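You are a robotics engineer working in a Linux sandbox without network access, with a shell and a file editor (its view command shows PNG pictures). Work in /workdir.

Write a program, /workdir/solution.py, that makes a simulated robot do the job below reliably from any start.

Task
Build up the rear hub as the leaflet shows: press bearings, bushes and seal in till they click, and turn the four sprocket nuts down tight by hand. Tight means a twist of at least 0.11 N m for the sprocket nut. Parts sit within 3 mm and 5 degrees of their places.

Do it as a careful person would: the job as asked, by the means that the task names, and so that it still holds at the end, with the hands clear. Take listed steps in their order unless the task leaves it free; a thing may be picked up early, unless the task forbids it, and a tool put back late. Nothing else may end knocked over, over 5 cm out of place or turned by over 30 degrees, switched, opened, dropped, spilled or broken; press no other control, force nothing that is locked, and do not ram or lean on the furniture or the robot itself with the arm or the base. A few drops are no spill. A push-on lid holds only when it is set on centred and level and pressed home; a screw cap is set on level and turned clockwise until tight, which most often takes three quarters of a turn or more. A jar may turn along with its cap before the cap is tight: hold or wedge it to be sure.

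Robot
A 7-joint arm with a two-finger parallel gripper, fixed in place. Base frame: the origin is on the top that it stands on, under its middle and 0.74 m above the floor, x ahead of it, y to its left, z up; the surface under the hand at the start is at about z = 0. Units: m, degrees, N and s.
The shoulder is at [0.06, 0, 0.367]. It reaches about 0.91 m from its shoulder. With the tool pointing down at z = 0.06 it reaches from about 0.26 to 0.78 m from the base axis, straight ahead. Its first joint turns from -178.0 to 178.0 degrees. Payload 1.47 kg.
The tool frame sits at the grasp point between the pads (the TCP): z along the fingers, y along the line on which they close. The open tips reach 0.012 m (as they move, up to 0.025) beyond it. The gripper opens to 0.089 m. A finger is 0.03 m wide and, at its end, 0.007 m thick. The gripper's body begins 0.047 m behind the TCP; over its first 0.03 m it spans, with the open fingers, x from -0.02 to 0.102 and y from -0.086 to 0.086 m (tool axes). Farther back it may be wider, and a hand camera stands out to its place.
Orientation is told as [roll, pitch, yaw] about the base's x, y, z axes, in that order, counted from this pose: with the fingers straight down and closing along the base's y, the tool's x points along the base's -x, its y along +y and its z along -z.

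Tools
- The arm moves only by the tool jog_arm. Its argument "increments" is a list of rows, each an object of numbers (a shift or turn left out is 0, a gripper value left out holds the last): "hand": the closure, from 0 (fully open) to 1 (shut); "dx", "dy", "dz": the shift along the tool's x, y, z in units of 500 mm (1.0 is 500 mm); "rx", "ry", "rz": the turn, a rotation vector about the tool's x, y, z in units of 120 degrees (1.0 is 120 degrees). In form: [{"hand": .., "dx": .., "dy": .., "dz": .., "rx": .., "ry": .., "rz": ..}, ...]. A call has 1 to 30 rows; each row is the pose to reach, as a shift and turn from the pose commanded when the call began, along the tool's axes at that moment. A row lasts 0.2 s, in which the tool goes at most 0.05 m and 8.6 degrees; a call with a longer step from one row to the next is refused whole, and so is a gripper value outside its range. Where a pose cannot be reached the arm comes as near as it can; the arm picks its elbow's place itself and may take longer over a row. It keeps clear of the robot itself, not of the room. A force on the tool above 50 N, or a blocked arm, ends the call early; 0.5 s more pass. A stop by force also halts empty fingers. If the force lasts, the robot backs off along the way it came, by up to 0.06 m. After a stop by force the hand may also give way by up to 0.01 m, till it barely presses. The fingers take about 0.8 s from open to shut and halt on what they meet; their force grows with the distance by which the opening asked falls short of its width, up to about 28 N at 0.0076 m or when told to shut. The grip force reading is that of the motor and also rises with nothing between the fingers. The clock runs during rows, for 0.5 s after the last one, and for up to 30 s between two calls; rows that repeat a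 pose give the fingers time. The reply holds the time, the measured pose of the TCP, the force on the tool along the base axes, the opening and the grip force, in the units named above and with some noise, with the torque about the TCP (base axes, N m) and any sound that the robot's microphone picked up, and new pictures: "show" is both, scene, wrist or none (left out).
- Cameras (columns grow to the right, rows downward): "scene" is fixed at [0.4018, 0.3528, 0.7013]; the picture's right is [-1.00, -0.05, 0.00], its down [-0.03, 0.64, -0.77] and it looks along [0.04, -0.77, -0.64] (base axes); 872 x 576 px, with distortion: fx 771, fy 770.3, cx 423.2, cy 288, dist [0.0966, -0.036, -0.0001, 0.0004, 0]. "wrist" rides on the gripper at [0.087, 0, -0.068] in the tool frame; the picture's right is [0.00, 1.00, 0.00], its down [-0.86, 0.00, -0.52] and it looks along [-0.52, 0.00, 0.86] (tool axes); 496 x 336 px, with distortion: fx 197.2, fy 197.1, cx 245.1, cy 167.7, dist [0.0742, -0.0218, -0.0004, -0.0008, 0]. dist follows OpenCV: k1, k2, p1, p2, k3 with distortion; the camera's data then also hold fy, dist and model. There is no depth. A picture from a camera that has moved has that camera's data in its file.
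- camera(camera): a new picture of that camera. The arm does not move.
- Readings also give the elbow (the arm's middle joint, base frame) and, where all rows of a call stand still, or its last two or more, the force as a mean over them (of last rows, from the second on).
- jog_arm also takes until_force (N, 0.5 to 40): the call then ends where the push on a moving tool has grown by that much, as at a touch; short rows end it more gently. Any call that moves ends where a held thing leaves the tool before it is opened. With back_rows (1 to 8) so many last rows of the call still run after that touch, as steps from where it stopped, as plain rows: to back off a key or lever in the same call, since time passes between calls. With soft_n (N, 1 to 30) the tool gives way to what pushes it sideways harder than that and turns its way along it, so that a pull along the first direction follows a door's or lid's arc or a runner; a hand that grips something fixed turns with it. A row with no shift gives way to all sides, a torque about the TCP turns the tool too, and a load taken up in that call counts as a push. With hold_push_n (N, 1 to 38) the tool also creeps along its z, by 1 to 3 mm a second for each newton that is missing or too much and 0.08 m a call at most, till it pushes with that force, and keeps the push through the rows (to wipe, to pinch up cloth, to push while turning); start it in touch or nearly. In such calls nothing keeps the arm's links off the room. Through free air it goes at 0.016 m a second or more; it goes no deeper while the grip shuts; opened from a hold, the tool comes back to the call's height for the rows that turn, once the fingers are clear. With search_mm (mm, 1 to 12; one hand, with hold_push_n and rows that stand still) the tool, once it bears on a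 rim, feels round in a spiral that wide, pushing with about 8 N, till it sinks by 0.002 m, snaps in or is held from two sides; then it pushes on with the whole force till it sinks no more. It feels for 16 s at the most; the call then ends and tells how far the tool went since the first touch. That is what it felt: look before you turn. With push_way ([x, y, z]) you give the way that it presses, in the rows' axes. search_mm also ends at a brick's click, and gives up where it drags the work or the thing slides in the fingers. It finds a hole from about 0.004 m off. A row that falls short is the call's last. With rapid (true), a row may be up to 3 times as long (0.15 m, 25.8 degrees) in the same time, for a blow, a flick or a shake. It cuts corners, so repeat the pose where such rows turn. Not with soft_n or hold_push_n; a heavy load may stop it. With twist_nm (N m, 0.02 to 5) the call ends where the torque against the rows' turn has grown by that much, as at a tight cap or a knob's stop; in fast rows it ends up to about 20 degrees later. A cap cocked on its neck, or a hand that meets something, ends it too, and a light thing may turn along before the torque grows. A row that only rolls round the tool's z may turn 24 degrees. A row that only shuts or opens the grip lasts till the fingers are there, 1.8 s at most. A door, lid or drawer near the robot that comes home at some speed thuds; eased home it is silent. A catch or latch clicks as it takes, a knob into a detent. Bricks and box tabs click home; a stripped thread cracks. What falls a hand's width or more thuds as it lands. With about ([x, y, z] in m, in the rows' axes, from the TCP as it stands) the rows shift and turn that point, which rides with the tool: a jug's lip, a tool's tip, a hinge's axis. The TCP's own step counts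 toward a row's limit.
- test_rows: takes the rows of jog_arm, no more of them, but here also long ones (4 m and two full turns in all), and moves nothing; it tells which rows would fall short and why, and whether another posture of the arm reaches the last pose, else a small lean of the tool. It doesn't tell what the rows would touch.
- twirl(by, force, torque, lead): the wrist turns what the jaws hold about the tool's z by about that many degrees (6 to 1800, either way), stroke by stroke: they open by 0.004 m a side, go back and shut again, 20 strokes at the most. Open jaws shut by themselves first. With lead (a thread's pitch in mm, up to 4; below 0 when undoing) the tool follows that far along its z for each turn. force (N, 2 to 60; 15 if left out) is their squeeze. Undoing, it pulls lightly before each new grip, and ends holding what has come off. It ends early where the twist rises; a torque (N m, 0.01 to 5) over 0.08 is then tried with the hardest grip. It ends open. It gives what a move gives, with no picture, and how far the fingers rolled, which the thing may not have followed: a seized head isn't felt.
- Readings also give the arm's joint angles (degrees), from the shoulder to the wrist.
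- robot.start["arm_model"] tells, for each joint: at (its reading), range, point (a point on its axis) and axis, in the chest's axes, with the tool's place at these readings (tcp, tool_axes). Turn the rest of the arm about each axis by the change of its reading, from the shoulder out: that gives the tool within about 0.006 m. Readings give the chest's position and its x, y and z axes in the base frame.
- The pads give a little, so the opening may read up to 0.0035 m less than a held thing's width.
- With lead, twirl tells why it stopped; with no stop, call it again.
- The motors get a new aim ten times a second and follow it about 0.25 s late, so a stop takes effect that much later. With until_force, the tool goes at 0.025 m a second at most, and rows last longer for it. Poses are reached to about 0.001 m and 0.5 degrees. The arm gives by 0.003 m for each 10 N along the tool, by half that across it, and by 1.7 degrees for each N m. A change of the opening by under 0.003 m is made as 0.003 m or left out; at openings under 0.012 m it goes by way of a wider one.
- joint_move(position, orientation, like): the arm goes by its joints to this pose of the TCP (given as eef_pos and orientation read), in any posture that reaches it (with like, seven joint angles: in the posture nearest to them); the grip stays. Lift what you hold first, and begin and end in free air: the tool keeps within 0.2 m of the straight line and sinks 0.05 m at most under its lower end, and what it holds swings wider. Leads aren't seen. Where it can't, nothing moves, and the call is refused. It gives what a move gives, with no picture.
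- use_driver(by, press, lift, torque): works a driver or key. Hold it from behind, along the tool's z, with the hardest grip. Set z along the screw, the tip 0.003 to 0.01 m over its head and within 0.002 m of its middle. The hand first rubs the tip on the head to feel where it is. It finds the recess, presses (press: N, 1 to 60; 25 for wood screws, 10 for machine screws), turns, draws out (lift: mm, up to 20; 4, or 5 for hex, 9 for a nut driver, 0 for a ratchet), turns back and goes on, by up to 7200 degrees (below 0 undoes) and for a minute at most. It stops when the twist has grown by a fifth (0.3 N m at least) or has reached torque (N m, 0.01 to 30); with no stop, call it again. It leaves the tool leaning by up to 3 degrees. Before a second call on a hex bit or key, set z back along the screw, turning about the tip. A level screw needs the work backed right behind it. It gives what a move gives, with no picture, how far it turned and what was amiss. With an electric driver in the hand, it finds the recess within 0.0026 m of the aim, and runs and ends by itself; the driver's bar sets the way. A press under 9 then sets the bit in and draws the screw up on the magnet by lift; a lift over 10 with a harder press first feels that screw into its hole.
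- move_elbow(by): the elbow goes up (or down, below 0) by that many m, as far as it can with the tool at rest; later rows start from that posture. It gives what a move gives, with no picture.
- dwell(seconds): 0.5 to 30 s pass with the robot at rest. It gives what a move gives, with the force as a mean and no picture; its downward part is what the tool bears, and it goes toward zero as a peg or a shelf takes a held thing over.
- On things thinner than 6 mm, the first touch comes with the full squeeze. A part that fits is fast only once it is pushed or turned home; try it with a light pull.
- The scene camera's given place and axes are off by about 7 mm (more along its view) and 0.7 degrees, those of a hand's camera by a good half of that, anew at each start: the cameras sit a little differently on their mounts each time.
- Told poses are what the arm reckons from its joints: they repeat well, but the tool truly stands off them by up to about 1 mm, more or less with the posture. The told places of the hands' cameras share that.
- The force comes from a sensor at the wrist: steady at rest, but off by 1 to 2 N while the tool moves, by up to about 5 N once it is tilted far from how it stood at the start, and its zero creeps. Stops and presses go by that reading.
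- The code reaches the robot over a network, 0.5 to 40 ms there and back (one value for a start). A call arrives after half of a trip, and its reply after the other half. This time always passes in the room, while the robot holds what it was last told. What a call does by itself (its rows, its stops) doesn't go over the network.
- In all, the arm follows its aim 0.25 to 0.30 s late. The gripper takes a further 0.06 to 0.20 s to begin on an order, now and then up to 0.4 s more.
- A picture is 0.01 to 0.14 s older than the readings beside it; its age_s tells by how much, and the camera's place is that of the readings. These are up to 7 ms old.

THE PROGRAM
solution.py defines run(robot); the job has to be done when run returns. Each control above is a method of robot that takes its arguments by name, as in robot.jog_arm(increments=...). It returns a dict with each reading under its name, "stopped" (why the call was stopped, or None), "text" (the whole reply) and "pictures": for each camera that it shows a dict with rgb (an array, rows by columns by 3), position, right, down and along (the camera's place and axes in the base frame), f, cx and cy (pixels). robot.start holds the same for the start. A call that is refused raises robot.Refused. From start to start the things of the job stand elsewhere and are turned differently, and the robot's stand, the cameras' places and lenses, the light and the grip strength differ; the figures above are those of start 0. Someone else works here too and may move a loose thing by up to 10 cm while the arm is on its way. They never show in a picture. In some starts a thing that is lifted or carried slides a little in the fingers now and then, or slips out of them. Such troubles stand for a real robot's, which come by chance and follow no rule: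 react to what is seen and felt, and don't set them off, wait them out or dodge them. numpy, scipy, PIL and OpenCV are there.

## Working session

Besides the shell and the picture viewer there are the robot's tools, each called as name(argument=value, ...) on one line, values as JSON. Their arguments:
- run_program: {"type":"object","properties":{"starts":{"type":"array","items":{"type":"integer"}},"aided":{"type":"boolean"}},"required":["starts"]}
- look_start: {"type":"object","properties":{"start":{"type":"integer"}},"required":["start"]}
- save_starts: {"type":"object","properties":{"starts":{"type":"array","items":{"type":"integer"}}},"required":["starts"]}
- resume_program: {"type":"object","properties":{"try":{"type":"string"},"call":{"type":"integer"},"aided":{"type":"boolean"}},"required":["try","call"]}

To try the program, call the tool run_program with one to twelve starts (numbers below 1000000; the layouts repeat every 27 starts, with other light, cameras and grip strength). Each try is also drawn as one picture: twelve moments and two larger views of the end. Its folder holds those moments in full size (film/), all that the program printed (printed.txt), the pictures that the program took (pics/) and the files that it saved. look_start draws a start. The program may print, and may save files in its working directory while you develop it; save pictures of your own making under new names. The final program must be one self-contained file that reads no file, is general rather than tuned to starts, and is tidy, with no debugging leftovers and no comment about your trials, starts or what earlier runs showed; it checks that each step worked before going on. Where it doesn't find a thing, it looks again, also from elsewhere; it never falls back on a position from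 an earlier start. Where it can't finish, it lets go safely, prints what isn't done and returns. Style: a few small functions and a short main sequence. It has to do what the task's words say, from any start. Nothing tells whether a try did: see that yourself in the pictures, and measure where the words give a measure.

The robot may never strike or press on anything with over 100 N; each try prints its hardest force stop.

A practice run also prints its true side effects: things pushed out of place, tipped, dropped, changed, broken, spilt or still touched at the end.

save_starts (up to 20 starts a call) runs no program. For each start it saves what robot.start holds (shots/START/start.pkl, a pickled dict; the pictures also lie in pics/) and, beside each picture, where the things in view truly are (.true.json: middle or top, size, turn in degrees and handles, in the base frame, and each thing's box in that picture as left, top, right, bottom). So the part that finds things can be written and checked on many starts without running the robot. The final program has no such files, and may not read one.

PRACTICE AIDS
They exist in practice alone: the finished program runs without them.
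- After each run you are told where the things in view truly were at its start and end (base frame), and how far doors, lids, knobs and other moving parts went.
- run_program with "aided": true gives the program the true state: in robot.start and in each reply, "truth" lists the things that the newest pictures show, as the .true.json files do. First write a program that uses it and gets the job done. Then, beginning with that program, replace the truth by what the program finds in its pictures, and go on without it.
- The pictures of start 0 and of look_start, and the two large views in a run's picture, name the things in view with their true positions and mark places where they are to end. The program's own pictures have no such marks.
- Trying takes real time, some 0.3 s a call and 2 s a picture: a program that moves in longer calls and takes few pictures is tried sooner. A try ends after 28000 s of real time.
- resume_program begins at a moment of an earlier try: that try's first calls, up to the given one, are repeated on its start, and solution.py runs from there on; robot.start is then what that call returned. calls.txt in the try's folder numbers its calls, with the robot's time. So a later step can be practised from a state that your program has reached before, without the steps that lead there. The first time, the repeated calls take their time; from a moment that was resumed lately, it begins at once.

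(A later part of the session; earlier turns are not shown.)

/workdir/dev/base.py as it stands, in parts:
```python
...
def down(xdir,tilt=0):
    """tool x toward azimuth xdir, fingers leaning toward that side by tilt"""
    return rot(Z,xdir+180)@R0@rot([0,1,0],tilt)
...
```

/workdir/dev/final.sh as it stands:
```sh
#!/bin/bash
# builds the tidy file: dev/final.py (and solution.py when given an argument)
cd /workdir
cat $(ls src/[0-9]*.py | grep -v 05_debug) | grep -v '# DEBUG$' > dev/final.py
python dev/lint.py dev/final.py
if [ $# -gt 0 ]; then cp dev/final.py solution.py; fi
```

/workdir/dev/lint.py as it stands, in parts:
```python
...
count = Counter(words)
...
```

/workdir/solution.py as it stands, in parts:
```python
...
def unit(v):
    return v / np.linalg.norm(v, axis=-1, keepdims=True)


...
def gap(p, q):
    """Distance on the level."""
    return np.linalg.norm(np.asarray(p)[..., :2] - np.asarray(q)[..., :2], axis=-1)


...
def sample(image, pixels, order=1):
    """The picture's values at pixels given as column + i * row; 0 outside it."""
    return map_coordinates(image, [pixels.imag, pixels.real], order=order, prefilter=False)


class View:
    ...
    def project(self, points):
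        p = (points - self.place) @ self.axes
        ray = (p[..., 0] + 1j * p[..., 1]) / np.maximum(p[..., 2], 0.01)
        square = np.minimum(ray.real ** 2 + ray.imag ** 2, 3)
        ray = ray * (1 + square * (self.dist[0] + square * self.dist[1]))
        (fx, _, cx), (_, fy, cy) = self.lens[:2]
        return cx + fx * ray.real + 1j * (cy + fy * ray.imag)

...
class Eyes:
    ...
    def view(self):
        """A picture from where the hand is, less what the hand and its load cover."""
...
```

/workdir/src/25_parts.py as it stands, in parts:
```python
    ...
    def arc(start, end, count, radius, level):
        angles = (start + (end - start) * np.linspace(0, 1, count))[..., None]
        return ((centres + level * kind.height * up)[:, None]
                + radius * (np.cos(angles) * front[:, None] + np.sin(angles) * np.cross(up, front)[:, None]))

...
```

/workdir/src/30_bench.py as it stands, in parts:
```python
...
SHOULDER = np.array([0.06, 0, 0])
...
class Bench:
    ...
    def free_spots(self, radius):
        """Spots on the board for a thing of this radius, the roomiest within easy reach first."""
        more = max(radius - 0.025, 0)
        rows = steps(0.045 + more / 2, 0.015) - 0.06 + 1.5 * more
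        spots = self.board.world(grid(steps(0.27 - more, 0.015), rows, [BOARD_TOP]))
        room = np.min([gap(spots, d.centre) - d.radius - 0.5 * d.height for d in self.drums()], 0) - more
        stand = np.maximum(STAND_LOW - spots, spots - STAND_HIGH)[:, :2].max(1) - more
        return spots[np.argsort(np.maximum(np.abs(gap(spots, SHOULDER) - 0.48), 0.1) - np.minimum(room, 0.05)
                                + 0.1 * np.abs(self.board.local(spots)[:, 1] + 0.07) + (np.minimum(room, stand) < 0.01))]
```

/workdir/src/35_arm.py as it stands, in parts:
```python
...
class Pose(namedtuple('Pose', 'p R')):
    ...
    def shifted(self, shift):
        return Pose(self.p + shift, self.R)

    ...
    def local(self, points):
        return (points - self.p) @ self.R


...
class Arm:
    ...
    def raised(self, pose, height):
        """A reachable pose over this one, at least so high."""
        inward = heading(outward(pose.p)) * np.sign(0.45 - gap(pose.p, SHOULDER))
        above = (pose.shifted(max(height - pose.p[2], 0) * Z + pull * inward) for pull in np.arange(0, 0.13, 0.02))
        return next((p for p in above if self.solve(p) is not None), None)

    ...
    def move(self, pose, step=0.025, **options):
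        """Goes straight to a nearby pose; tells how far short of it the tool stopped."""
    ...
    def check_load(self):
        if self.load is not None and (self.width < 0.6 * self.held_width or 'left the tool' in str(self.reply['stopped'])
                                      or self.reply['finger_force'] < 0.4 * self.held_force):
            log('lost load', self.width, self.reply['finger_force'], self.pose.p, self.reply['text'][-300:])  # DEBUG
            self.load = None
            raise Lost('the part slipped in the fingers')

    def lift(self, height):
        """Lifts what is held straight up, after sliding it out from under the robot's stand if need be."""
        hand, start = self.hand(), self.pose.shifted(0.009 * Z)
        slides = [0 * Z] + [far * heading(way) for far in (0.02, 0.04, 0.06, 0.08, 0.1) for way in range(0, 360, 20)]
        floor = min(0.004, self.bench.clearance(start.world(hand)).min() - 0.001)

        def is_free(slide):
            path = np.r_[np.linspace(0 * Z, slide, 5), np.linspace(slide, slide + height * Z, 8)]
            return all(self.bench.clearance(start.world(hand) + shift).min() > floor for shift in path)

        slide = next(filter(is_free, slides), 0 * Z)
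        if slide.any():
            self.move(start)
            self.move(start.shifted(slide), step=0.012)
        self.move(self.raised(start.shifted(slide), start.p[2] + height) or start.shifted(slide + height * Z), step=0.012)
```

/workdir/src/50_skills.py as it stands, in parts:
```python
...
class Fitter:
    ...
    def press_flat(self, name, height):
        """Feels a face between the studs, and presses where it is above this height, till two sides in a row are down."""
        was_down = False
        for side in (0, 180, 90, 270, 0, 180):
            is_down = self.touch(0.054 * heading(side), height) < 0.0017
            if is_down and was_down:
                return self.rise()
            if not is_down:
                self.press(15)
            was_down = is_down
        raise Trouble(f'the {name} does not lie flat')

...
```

```bash
cd /workdir; cat src/25_parts.py src/26_fallen.py
```

```text
# ---------------------------------------------------------------- finding the small parts

# The axis points to the part's top. Its two ends look alike, so the clue keeps what is known of that way.
Part = namedtuple('Part', 'kind centre axis score clue', defaults=[Z])

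# Tints of the coloured parts, taken relative to the board's wood.
WOOD_TINT = np.array([0.11, -0.22])
TINTS = {'grey': (-0.1, 0.19), 'orange': (0.49, -0.24), 'blue': (-0.58, 0.71), 'brown': (0.55, 0.02)}
TABLE_TINT = np.array([-0.31, 0.07])


def stands(part):
    return abs(part.axis[2]) > 0.999


def with_top(part, clue):
    """The part, taking the end that points more this way as its top."""
    return part._replace(axis=part.axis * np.copysign(1, part.axis @ (clue + 0.1 * Z)), clue=clue)


def tumbled_top(board, part):
    """Where a part's top points, by how far it has tumbled on after falling off the board."""
    spot = board.local(part.centre)
    beyond = spot - np.clip(spot, [*-BOARD_HALF, -1], [*BOARD_HALF, 1])
    lengths = beyond / (part.kind.radius + part.kind.height / 2)
    far = np.linalg.norm(lengths)
    return Z * np.sign(1.3 + lengths[1]) + board.axes @ lengths / max(far, 0.1) * np.sign(1.8 - far)


def is_alike(part, other):
    return np.linalg.norm(part.centre - other.centre) < 0.004 and abs(part.axis @ other.axis) > 0.98


def ramp(value, low, high):
    return np.clip((value - low) / (high - low), 0, 1)


def blur(image, sigma):
    return cv2.GaussianBlur(np.float32(image), (0, 0), sigma)


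def grown(mask, pixels):
    return cv2.dilate(np.uint8(mask), np.ones((2 * pixels + 1,) * 2, np.uint8)) > 0


def hull_mask(view, points):
    """The pixels that the convex hull of these points covers."""
    mask = np.zeros(view.rgb.shape[:2], np.uint8)
    points = points[(points - view.place) @ view.axes[:, 2] > 0.02]
    if len(points) > 2:
        pixels = view.project(points)
        cv2.fillConvexPoly(mask, cv2.convexHull(np.int32(np.c_[pixels.real, pixels.imag].round())), 1)
    return mask > 0


def covered(view, shapes, margin=2):
    return grown(np.any([hull_mask(view, points) for points in shapes], 0), margin)


def ground_points(view, z):
    """Where each pixel's ray meets the level z."""
    rows, columns = view.rgb.shape[:2]
    pixels = grid(np.arange(rows), np.arange(columns))[:, None, ::-1].astype(np.float32)
    rays = np.c_[cv2.undistortPoints(pixels, view.lens, view.dist)[:, 0], np.ones(len(pixels))] @ view.axes.T
    return (view.place + rays * (view.place[2] - z) / np.maximum(-rays[:, 2:], 0.05)).reshape(rows, columns, 3)


def on_bench(board, spots, sure):
    """Which spots lie within the hull of those that surely show the board or the table."""
    cells = np.int32(board.local(spots)[..., :2] / MM + 600).clip(0, 1199)
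    plan = np.zeros((1200, 1200), np.uint8)
    if sure.any():
        cv2.fillConvexPoly(plan, cv2.convexHull(cells[sure]), 1)
    return plan[cells[..., 1], cells[..., 0]] > 0


def usual_light(light, mask):
    """The brightness of the masked surface round each pixel."""
    overall = np.median(light[mask]) if mask.any() else 130
    return (cv2.blur(light * mask, (61, 61)) + 0.02 * overall) / (cv2.blur(np.float32(mask), (61, 61)) + 0.02)


def look_maps(view, board, hidden):
    """For each look of part, how much each pixel speaks for it (1) or against it (-1)."""
    low = ground_points(view, 0)
    top = off_board(board, ground_points(view, BOARD_TOP)) < 0
    wooden = top | (off_board(board, low) < 0)
    rgb = blur(view.rgb, 0.6)
    tints, light = tint(rgb), rgb.mean(2)
    tints -= np.median(tints[top & ~hidden], 0) if (top & ~hidden).sum() > 500 else WOOD_TINT
    green = (np.linalg.norm(tints - TABLE_TINT, axis=2) < 0.08) & ~hidden & (off_board(board, low) < 0.2)
    bench = ~grown(~on_bench(board, low, ~grown(~green, 1) | wooden), 1)

    near_wood = blur(wooden, 2)
    greenness = np.clip(tints @ TABLE_TINT / (TABLE_TINT @ TABLE_TINT),
                        ramp(near_wood, 0.4, 0), ramp(near_wood, 1, 0.6))
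    oddness = np.linalg.norm(tints - greenness[..., None] * TABLE_TINT, axis=2)
    plain = (oddness < 0.05) & bench & ~hidden
    to_wood = light / usual_light(light, plain & top)
    to_ground = np.where(wooden, to_wood, light / usual_light(light, plain & ~wooden))
    odd = ramp(oddness, 0.04, 0.12)
    away = {look: np.linalg.norm(tints - tone, axis=2) for look, tone in TINTS.items()}
    nearest = np.min(list(away.values()), 0)
    like = {look: ramp(d, 0.4, 0.25) * ramp(d - nearest, 0.08, 0) for look, d in away.items()}
    grey = odd * like.pop('grey')
    shaded = np.where(top, 0.42, 0.25) * ramp(to_ground, 0.85, 0.6)
    maps = {look: np.maximum(share, 0.5 * grey) for look, share in like.items()}
    maps['steel'] = np.maximum(grey, shaded) * (0.75 + 0.25 * ramp(to_wood, 0.3, 0.45))
    maps['black'] = np.maximum(np.maximum(grey, shaded), top * ramp(to_wood, 0.55, 0.35)) * ramp(to_wood, 0.8, 0.5)
    maps = {look: np.float32((2 * share - 1) * bench) for look, share in maps.items()}
    maps['black'] += ~bench * (0.3 - 1.3 * ramp(to_wood, 0.45, 0.75))
    return maps


def rims(kind, centres, axes, eye):
    """As seen from the eye: the outline of a ring at each of these poses, and its near face's two edges."""
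    to_eye = eye - centres
    height = (to_eye * axes).sum(1, keepdims=True)
    side = to_eye - height * axes + 1e-9
    up, front = np.where(height < 0, -axes, axes), unit(side)
    half = np.arccos(np.minimum(kind.radius / np.linalg.norm(side, axis=1, keepdims=True), 1))
    face_shows = np.abs(height) > kind.height / 2

    def arc(start, end, count, radius, level):
        angles = (start + (end - start) * np.linspace(0, 1, count))[..., None]
        return ((centres + level * kind.height * up)[:, None]
                + radius * (np.cos(angles) * front[:, None] + np.sin(angles) * np.cross(up, front)[:, None]))

    far = arc(-half, half, 11, kind.radius, -0.5)
    near = arc(half, np.where(face_shows, 2 * np.pi - half, -half), 15, kind.radius, 0.5)
    share = np.linspace(0.2, 1, 5)[:, None]
    outline = np.concatenate([far, far[:, -1:] + share[:-1] * (near[:, :1] - far[:, -1:]),
                              near, near[:, -1:] + share * (far[:, :1] - near[:, -1:])], 1)
    return outline, arc(-half, half, 9, kind.radius, 0.5), arc(0 * half, 2 * np.pi, 15, kind.bore, 0.5), face_shows[:, 0]


def clipped_by_board(board, points, eye):
    """Moves the points that the board hides to its edge; also tells which those are."""
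    through = board.local(eye + (points - eye) * (eye[2] - BOARD_TOP) / (eye[2] - points[..., 2:]))
    beyond = np.abs(through[..., :2]) - BOARD_HALF
    hidden = (points[..., 2] < BOARD_TOP - MM) & (np.abs(beyond.max(-1) + 0.025) < 0.025)
    through[..., :2] -= np.sign(through[..., :2]) * beyond * (beyond == beyond.max(-1, keepdims=True))
    return np.where(hidden[..., None], board.world(through), points), hidden


class Evidence:
    """What one wrist picture tells of loose parts."""

    def __init__(self, view, board, maps, hidden):
        self.view, self.board, self.maps, self.known = view, board, maps, np.ones(hidden.shape, np.float32)
        self.forget(hidden)

    def forget(self, mask):
        """Takes pixels that something else explains out of the account."""
        self.known[mask] = 0
        self.maps = {look: image * self.known for look, image in self.maps.items()}
        self.sums = {look: image.cumsum(1) - image / 2 for look, image in self.maps.items()}

    def within(self, look, loops):
        """The sum of a look's map within each closed loop of pixels, by Green's theorem."""
        last = self.known.shape[1] - 1
        middle, rise = (loops[:, 1:] + loops[:, :-1]) / 2, np.diff(loops.imag)
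        rim, axis = (sample(self.sums[look], np.clip(column, 0, last) + 1j * middle.imag)
                     for column in (middle.real, middle.real.mean(1, keepdims=True)))
        return ((rim - axis) * rise).sum(1) * np.sign((middle.real * rise).sum(1))

    def along(self, lines, weight=1):
        """The length of each line of pixels that runs on edges."""
        middle, step = (lines[:, 1:] + lines[:, :-1]) / 2, np.diff(lines)
        return (self.view.edge_match(middle, step) * np.abs(step) * sample(self.known, middle) * weight).sum(1)

    def support(self, kind, centres, axes):
        """How much of the picture (square mm) a part at each of these poses explains."""
        view = self.view
        outline, face, bore, face_shows = rims(kind, centres, axes, view.place)
        outline, hidden = clipped_by_board(self.board, outline, view.place)
        outline, face, bore = view.project(outline), view.project(face), view.project(bore)
        pixel = np.maximum((centres - view.place) @ view.axes[:, 2], 0.05) / view.lens[0, 0] / MM
        area = self.within(kind.look, outline) - face_shows * np.minimum(self.within(kind.look, bore), 0)
        length = self.along(outline, ~hidden[:, 1:]) + face_shows * (self.along(face) + 1.5 * self.along(bore))
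        return area * pixel ** 2 + 2 * length * pixel

    def outline(self, part):
        return rims(part.kind, part.centre[None], part.axis[None], self.view.place)[0][0]

    def surroundings(self, part):
        """How much the pixels just outside a part look like it, -1 to 1."""
        outline = self.outline(part)
        return sample(self.maps[part.kind.look], self.view.project(outline + 0.005 * unit(outline - part.centre))).mean()

    def sight(self, centres):
        """How well this picture shows these spots, 0 to 1."""
        pixels = self.view.project(centres[:, None] + 0.012 * heading(np.arange(0, 360, 45)))
        return sample(self.known, pixels).mean(1) * ramp(np.linalg.norm(centres - self.view.place, axis=1), 0.45, 0.15)


def resting(kind, poses):
    """Centres and axes of a part at rest; a pose is x, y, the floor's z, and the bearing and tilt of its axis."""
    tilt = np.radians(poses[:, 4:])
    axes = np.sin(tilt) * heading(poses[:, 3]) + np.cos(tilt) * Z
    return poses[:, :3] + Z * (kind.radius * np.abs(np.sin(tilt)) + kind.height / 2 * np.abs(np.cos(tilt))), axes


def pose_scores(evidence, weights, kind, poses):
    """The pictures' support for each pose, less what speaks against the part resting so."""
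    board = evidence[0].board
    centres, axes = resting(kind, poses)
    support = sum(w * e.support(kind, centres, axes) for e, w in zip(evidence, weights))
    level = heading(poses[:, 3] + 90)
    ring = heading(np.arange(0, 360, 15)) * kind.radius
    ring = ring[:, :1] * level[:, None] + ring[:, 1:2] * np.cross(axes, level)[:, None]
    body = np.concatenate([(centres + share * kind.height * axes)[:, None] + ring for share in (-0.5, 0, 0.5)], 1)
    clear = np.maximum(off_board(board, body), body[..., 2] - BOARD_TOP).min(1) / MM
    overhang = (poses[:, 2] > 0) * off_board(board, centres) / MM
    leaning = poses[:, 4] % 90 != 0
    askew = (kind.height < kind.radius) * np.abs(wrap(poses[:, 3] - board.yaw, 90)) / 12
    wrong = np.maximum([-clear - 1, overhang - 1, leaning * (clear - 2), leaning * askew], 0)
    return support - 15 * (wrong ** 2).sum(0) - 40 * leaning


def climb(score, pose, stride):
    """Pattern search for the best pose near this one."""
    moves = grid(*[[0, -1, 1] if s else [0] for s in stride]) * stride
    for _ in range(30):
        scores = score(pose + moves)
        pose = pose + moves[scores.argmax()]
        if scores.argmax() == 0:
            moves = moves / 2
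            if moves[:, 0].max() < 0.2 * MM:
                break
    return scores.max(), pose


def postures(board, spot):
    """The ways a part may rest near a spot: floor, bearings, tilt, and the search's strides in these two."""
    edge = off_board(board, spot)
    floors = [z for z, there in ((0, edge > -0.025), (BOARD_TOP, edge < 0.025)) if there]
    ways = [(z, [0], 0, [0, 0]) for z in floors] + [(z, range(0, 180, 20), 90, [10, 0]) for z in floors]
    return ways + [(0, range(0, 360, 45), 37, [14, 8])] * int(abs(edge - 0.01) < 0.035)


def fit_part(evidence, kinds, spot):
    """The kind and pose that best explain what the pictures show round a spot; None if nothing does."""
    sights = np.array([e.sight(spot[None])[0] for e in evidence])
    best = [i for i in np.argsort(-sights)[:4] if sights[i] > 0.15 * sights.max()]
    if not best:
        return None
    evidence, weights = [evidence[i] for i in best], sights[best] / sights[best].sum()
    ray = spot - evidence[0].view.place
    seeds = []
    for kind, (floor, bearings, tilt, stride) in product(kinds, postures(evidence[0].board, spot)):
        height = resting(kind, np.array([[0, 0, floor, 0, tilt]]))[0][0, 2]
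        x, y, _ = spot + ray * (height - spot[2]) / ray[2]
        shifts = steps(0.8, 0.27) * max(kind.radius, kind.height / 2)
        poses = grid(x + shifts, y + shifts, [floor], bearings, [tilt])
        score = partial(pose_scores, evidence, weights, kind)
        scores = score(poses)
        seeds.append((scores.max(), kind, score, poses[scores.argmax()], [2 * MM, 2 * MM, 0, *stride]))
    fits = [(*climb(*seed[2:]), seed[1]) for seed in sorted(seeds, key=lambda seed: -seed[0])[:5]]
    score, pose, kind = max(fits, key=lambda fit: fit[0])
    centres, axes = resting(kind, pose[None])
    part = Part(kind, centres[0], axes[0], score / (4 * kind.radius ** 2 / MM ** 2))
    alone = sum(w * e.surroundings(part) for e, w in zip(evidence, weights)) < 0.1
    before_leaflet = evidence[0].board.local(part.centre)[1] < BOARD_HALF[1]
    return part if alone and before_leaflet and part.score > 0.24 else None


def centred(part, view):
    """A standing part with its centre set by the edges on its top face."""
    top = part.centre[2] + part.kind.height / 2
    spots = grid(steps(0.002, 0.0002), steps(0.002, 0.0002), [0]) + at_height(part.centre, 0)
    match = outline_match([view], circles(*[(radius, top) for radius in part.kind.edges]), spots)
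    return part._replace(centre=at_height(spots[match.argmax()], part.centre[2])) if match.max() > 0.4 else part


def likely_spots(evidence, look, spots):
    """The spots where the pictures agree on a blob of this look, the clearest first."""
    sights = np.array([e.sight(spots) for e in evidence])
    blobs = np.array([sample(blur(np.maximum(e.maps[look], 0), 3.5), e.view.project(spots)) for e in evidence])
    strength = (blobs * sights).sum(0) / (sights.sum(0) + 0.1)
    peaks = []
    while strength.max() > 0.13 and len(peaks) < 25:
        peaks.append(spots[strength.argmax()])
        strength[gap(spots, peaks[-1]) < 0.016] = 0
    return peaks


def find_parts(evidence, kinds, spots):
    """All small parts of these kinds that the pictures show among these spots."""
    spots = spots + np.outer(floor_under(evidence[0].board, spots) + 0.011, Z)
    parts = []
    for looks in (['blue'], ['orange'], ['brown'], ['black', 'steel']):
        alike = [kind for kind in kinds if kind.look in looks]
        for spot in likely_spots(evidence, looks[-1], spots) if alike else []:
            if all(gap(spot, part.centre) > part.kind.radius + 0.005 for part in parts):
                part = fit_part(evidence, alike, spot)
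                if part and all(gap(part.centre, other.centre) > other.kind.radius for other in parts):
                    parts.append(part)
                    for e in evidence:
                        e.forget(covered(e.view, [e.outline(part)], 1))
    return parts


# ---------------------------------------------------------------- finding what has fallen on other things

def plain_maps(view, board):
    """Like look_maps, for a part that may lie on the hub."""
    rgb = blur(view.rgb, 0.6)
    tints, light = tint(rgb), rgb.mean(2)
    wood = (off_board(board, ground_points(view, BOARD_TOP)) < 0) & (np.linalg.norm(tints - WOOD_TINT, axis=2) < 0.15)
    tints -= np.median(np.r_[tints[wood], [WOOD_TINT]], 0)
    light /= np.median(np.r_[light[wood], 140])
    red, blue = np.moveaxis(tints, 2, 0)
    grey = ramp(blue, 0.02, 0.1) * ramp(np.abs(red), 0.27, 0.2)
    like = {look: ramp(np.linalg.norm(tints - tone, axis=2), 0.4, 0.25) for look, tone in TINTS.items()}
    like.update(orange=np.maximum(like['orange'], grey / 2), blue=np.maximum(like['blue'], grey / 2),
                gold=np.maximum(ramp(red + blue, -0.04, -0.12) * ramp(np.abs(red), 0.2, 0.13),
                                0.55 * ramp(rgb[..., 1], 240, 252)),
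                iron=grey * ramp(light, 0.85, 0.65), black=ramp(light, 0.6, 0.3) * ramp(red, -0.27, -0.2),
                steel=np.maximum(grey, ramp(red + blue, -0.08, 0) * ramp(light, 0.85, 0.7) * ramp(red, 0.3, 0.15))
                * (0.5 + 0.5 * np.maximum(ramp(light, 0.5, 0.65), ramp(blue, 0.15, 0.08))))
    return {look: np.float32(2 * share - 1) for look, share in like.items()}


def leans(poses):
    """The turns of poses given as a place and the x and y of a rotation vector."""
    return turn(poses[:, 3:5] @ [X, Y], 1)


def fit_freely(evidence, kind, spots):
    """A part at any lean, with its middle near one of these spots."""
    def score(poses):
        return np.mean([e.support(kind, poses[:, :3], leans(poses) @ Z) for e in evidence], 0)

    strength = 0
    for e in evidence:
        size = kind.radius * e.view.lens[0, 0] / np.linalg.norm(spots.mean(0) - e.view.place)
        strength += sample(blur(np.maximum(e.maps[kind.look], 0), 0.7 * size), e.view.project(spots))
    turns = grid(steps(90, 22.5), steps(90, 22.5))
    poses = np.array([np.r_[pair] for pair in product(spots[np.argsort(-strength)[:120]], turns[gap(turns, Z) < 100])])
    fits = [climb(score, seed, [kind.radius / 8] * 3 + [8, 8]) for seed in poses[np.argsort(-score(poses))[:80:10]]]
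    support, pose = max(fits, key=lambda fit: fit[0])
    return Part(kind, pose[:3], leans(pose[None])[0] @ Z, support / (4 * kind.radius ** 2 / MM ** 2))


def fit_edges(views, outline, part):
    """Refines a large part's pose by an outline round its middle; gives the part and its turn about its axis."""
    def match(poses):
        points = outline[:, None] @ (leans(poses) @ turn(Z * poses[:, 5:], 1)).transpose(0, 2, 1) + poses[:, None, :3]
        seen = [(view, *view.project(points)) for view in views]
        return np.mean([view.edge_match(pixels, ahead - pixels).mean(1) for view, pixels, ahead in seen], 0)

    first = np.r_[part.centre, lean_of(part)[:2], 0]
    poses = first + grid(*[steps(0.002, 0.002)] * 2, steps(0.008, 0.002), *[steps(4, 4)] * 2, steps(44, 4))
    scores = np.concatenate([match(batch) for batch in np.array_split(poses, 20)])
    score, pose = climb(match, poses[scores.argmax()], [MM] * 3 + [2] * 3)
    return Part(part.kind, pose[:3], leans(pose[None])[0] @ Z, score), pose[5]


def lean_of(part):
    """The rotation vector that takes the vertical to a part's axis."""
    return np.cross(Z, part.axis) * np.degrees(1 / np.sinc(np.arccos(min(part.axis[2], 1)) / np.pi))
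```

```bash
cd /workdir; cp -r src dev/src_ctx10; python - <<'E'
import re
def sub(f,a,b):
    s=open(f).read(); assert s.count(a)==1,(f,a); open(f,'w').write(s.replace(a,b))
sub('src/25_parts.py',"""    return outline, arc(-half, half, 9, kind.radius, 0.5), arc(0 * half, 2 * np.pi, 15, kind.bore, 0.5), face_shows[:, 0]
""","""    face, bore = arc(-half, half, 9, kind.radius, 0.5), arc(0 * half, 2 * np.pi, 15, kind.bore, 0.5)
    return outline, face, bore, face_shows[:, 0]
""")
sub('src/25_parts.py',"""        return sample(self.maps[part.kind.look], self.view.project(outline + 0.005 * unit(outline - part.centre))).mean()
""","""        outside = outline + 0.005 * unit(outline - part.centre)
        return sample(self.maps[part.kind.look], self.view.project(outside)).mean()
""")
sub('src/30_bench.py',"""        return spots[np.argsort(np.maximum(np.abs(gap(spots, SHOULDER) - 0.48), 0.1) - np.minimum(room, 0.05)
                                + 0.1 * np.abs(self.board.local(spots)[:, 1] + 0.07) + (np.minimum(room, stand) < 0.01))]
""","""        cost = (np.maximum(np.abs(gap(spots, SHOULDER) - 0.48), 0.1) - np.minimum(room, 0.05)
                + 0.1 * np.abs(self.board.local(spots)[:, 1] + 0.07) + (np.minimum(room, stand) < 0.01))
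        return spots[np.argsort(cost)]
""")
sub('src/35_arm.py',"""        if self.load is not None and (self.width < 0.6 * self.held_width or 'left the tool' in str(self.reply['stopped'])
                                      or self.reply['finger_force'] < 0.4 * self.held_force):
""","""        if self.load is None:
            return
        if (self.width < 0.6 * self.held_width or self.reply['finger_force'] < 0.4 * self.held_force
                or 'left the tool' in str(self.reply['stopped'])):
""")
sub('src/35_arm.py',"""        self.move(self.raised(start.shifted(slide), start.p[2] + height) or start.shifted(slide + height * Z), step=0.012)
""","""        above = self.raised(start.shifted(slide), start.p[2] + height) or start.shifted(slide + height * Z)
        self.move(above, step=0.012)
""")
sub('src/50_skills.py','''"""Feels a face between the studs, and presses where it is above this height, till two sides in a row are down."""''','''"""Feels a face between the studs, pressing where it is above this height, till two sides in a row are down."""''')
E
dev/final.sh x; grep -n -i -E "debug|truth|QUICK|RESUME|TRIAL|log\(|open\(|pickle" solution.py | head; python -c "import ast;ast.parse(open('solution.py').read())"; grep -n "#" solution.py | grep -v -- "-----" | cut -c1-170
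```

```text
1869 lines
275:    trials = []
279:        trials.append((*find_outline([view], HUB_OUTLINE, centre, 0.11), mount))
280:    return max(trials, key=lambda trial: trial[0])
320:    return np.log((rgb[..., ::2] + 4) / (rgb[..., 1:2] + 4))
26:# A part is a ring: its sizes, its look, the radii of the edges on its face, and the depth of a good grip.
41:CARRIER_RISE = 0.061      # from the board to its place on the hub
129:# An outline is an array of points on edges, with a second array a little further along them.
300:        small_turn = np.repeat(0.2 * x[9:], 100)    # seen from above, the camera's turn and the hub's look alike
352:# The axis points to the part's top. Its two ends look alike, so the clue keeps what is known of that way.
355:# Tints of the coloured parts, taken relative to the board's wood.
779:# The bulk of a large thing is a list of upright drums: place, radius and top.
1055:# A grasp, the opening before it, and the tilt at which to stand the part down (None: it can go straight in).
1059:NOT_UPRIGHT = 13    # the least cost of a grasp from which a part can only be laid on its side
1373:SLOW = 0.0005        # a row so short that a touch tilts nothing in the fingers
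1375:NUT_GRIP = 0.1213    # fingertips this high hold a nut all the way down, and clear the carrier's boss
1387:        self.taken = self.grasp = None    # the part in the fingers, as it stood, and how it was taken
1388:        self.misses = []                  # poses at which the fingers failed to take hold
1389:        self.chosen = []                  # places that the hand has gone to for a part
1390:        self.crowded = []                 # spots of the board that turned out not to be free
1595:        self.sag = 0.0      # how much too high the arm reckons itself at the hub
1596:        self.clicked = 0    # the number of parts that have been pressed in
1671:                leeway = 0.005    # it is in, but may have slid down in the fingers
```

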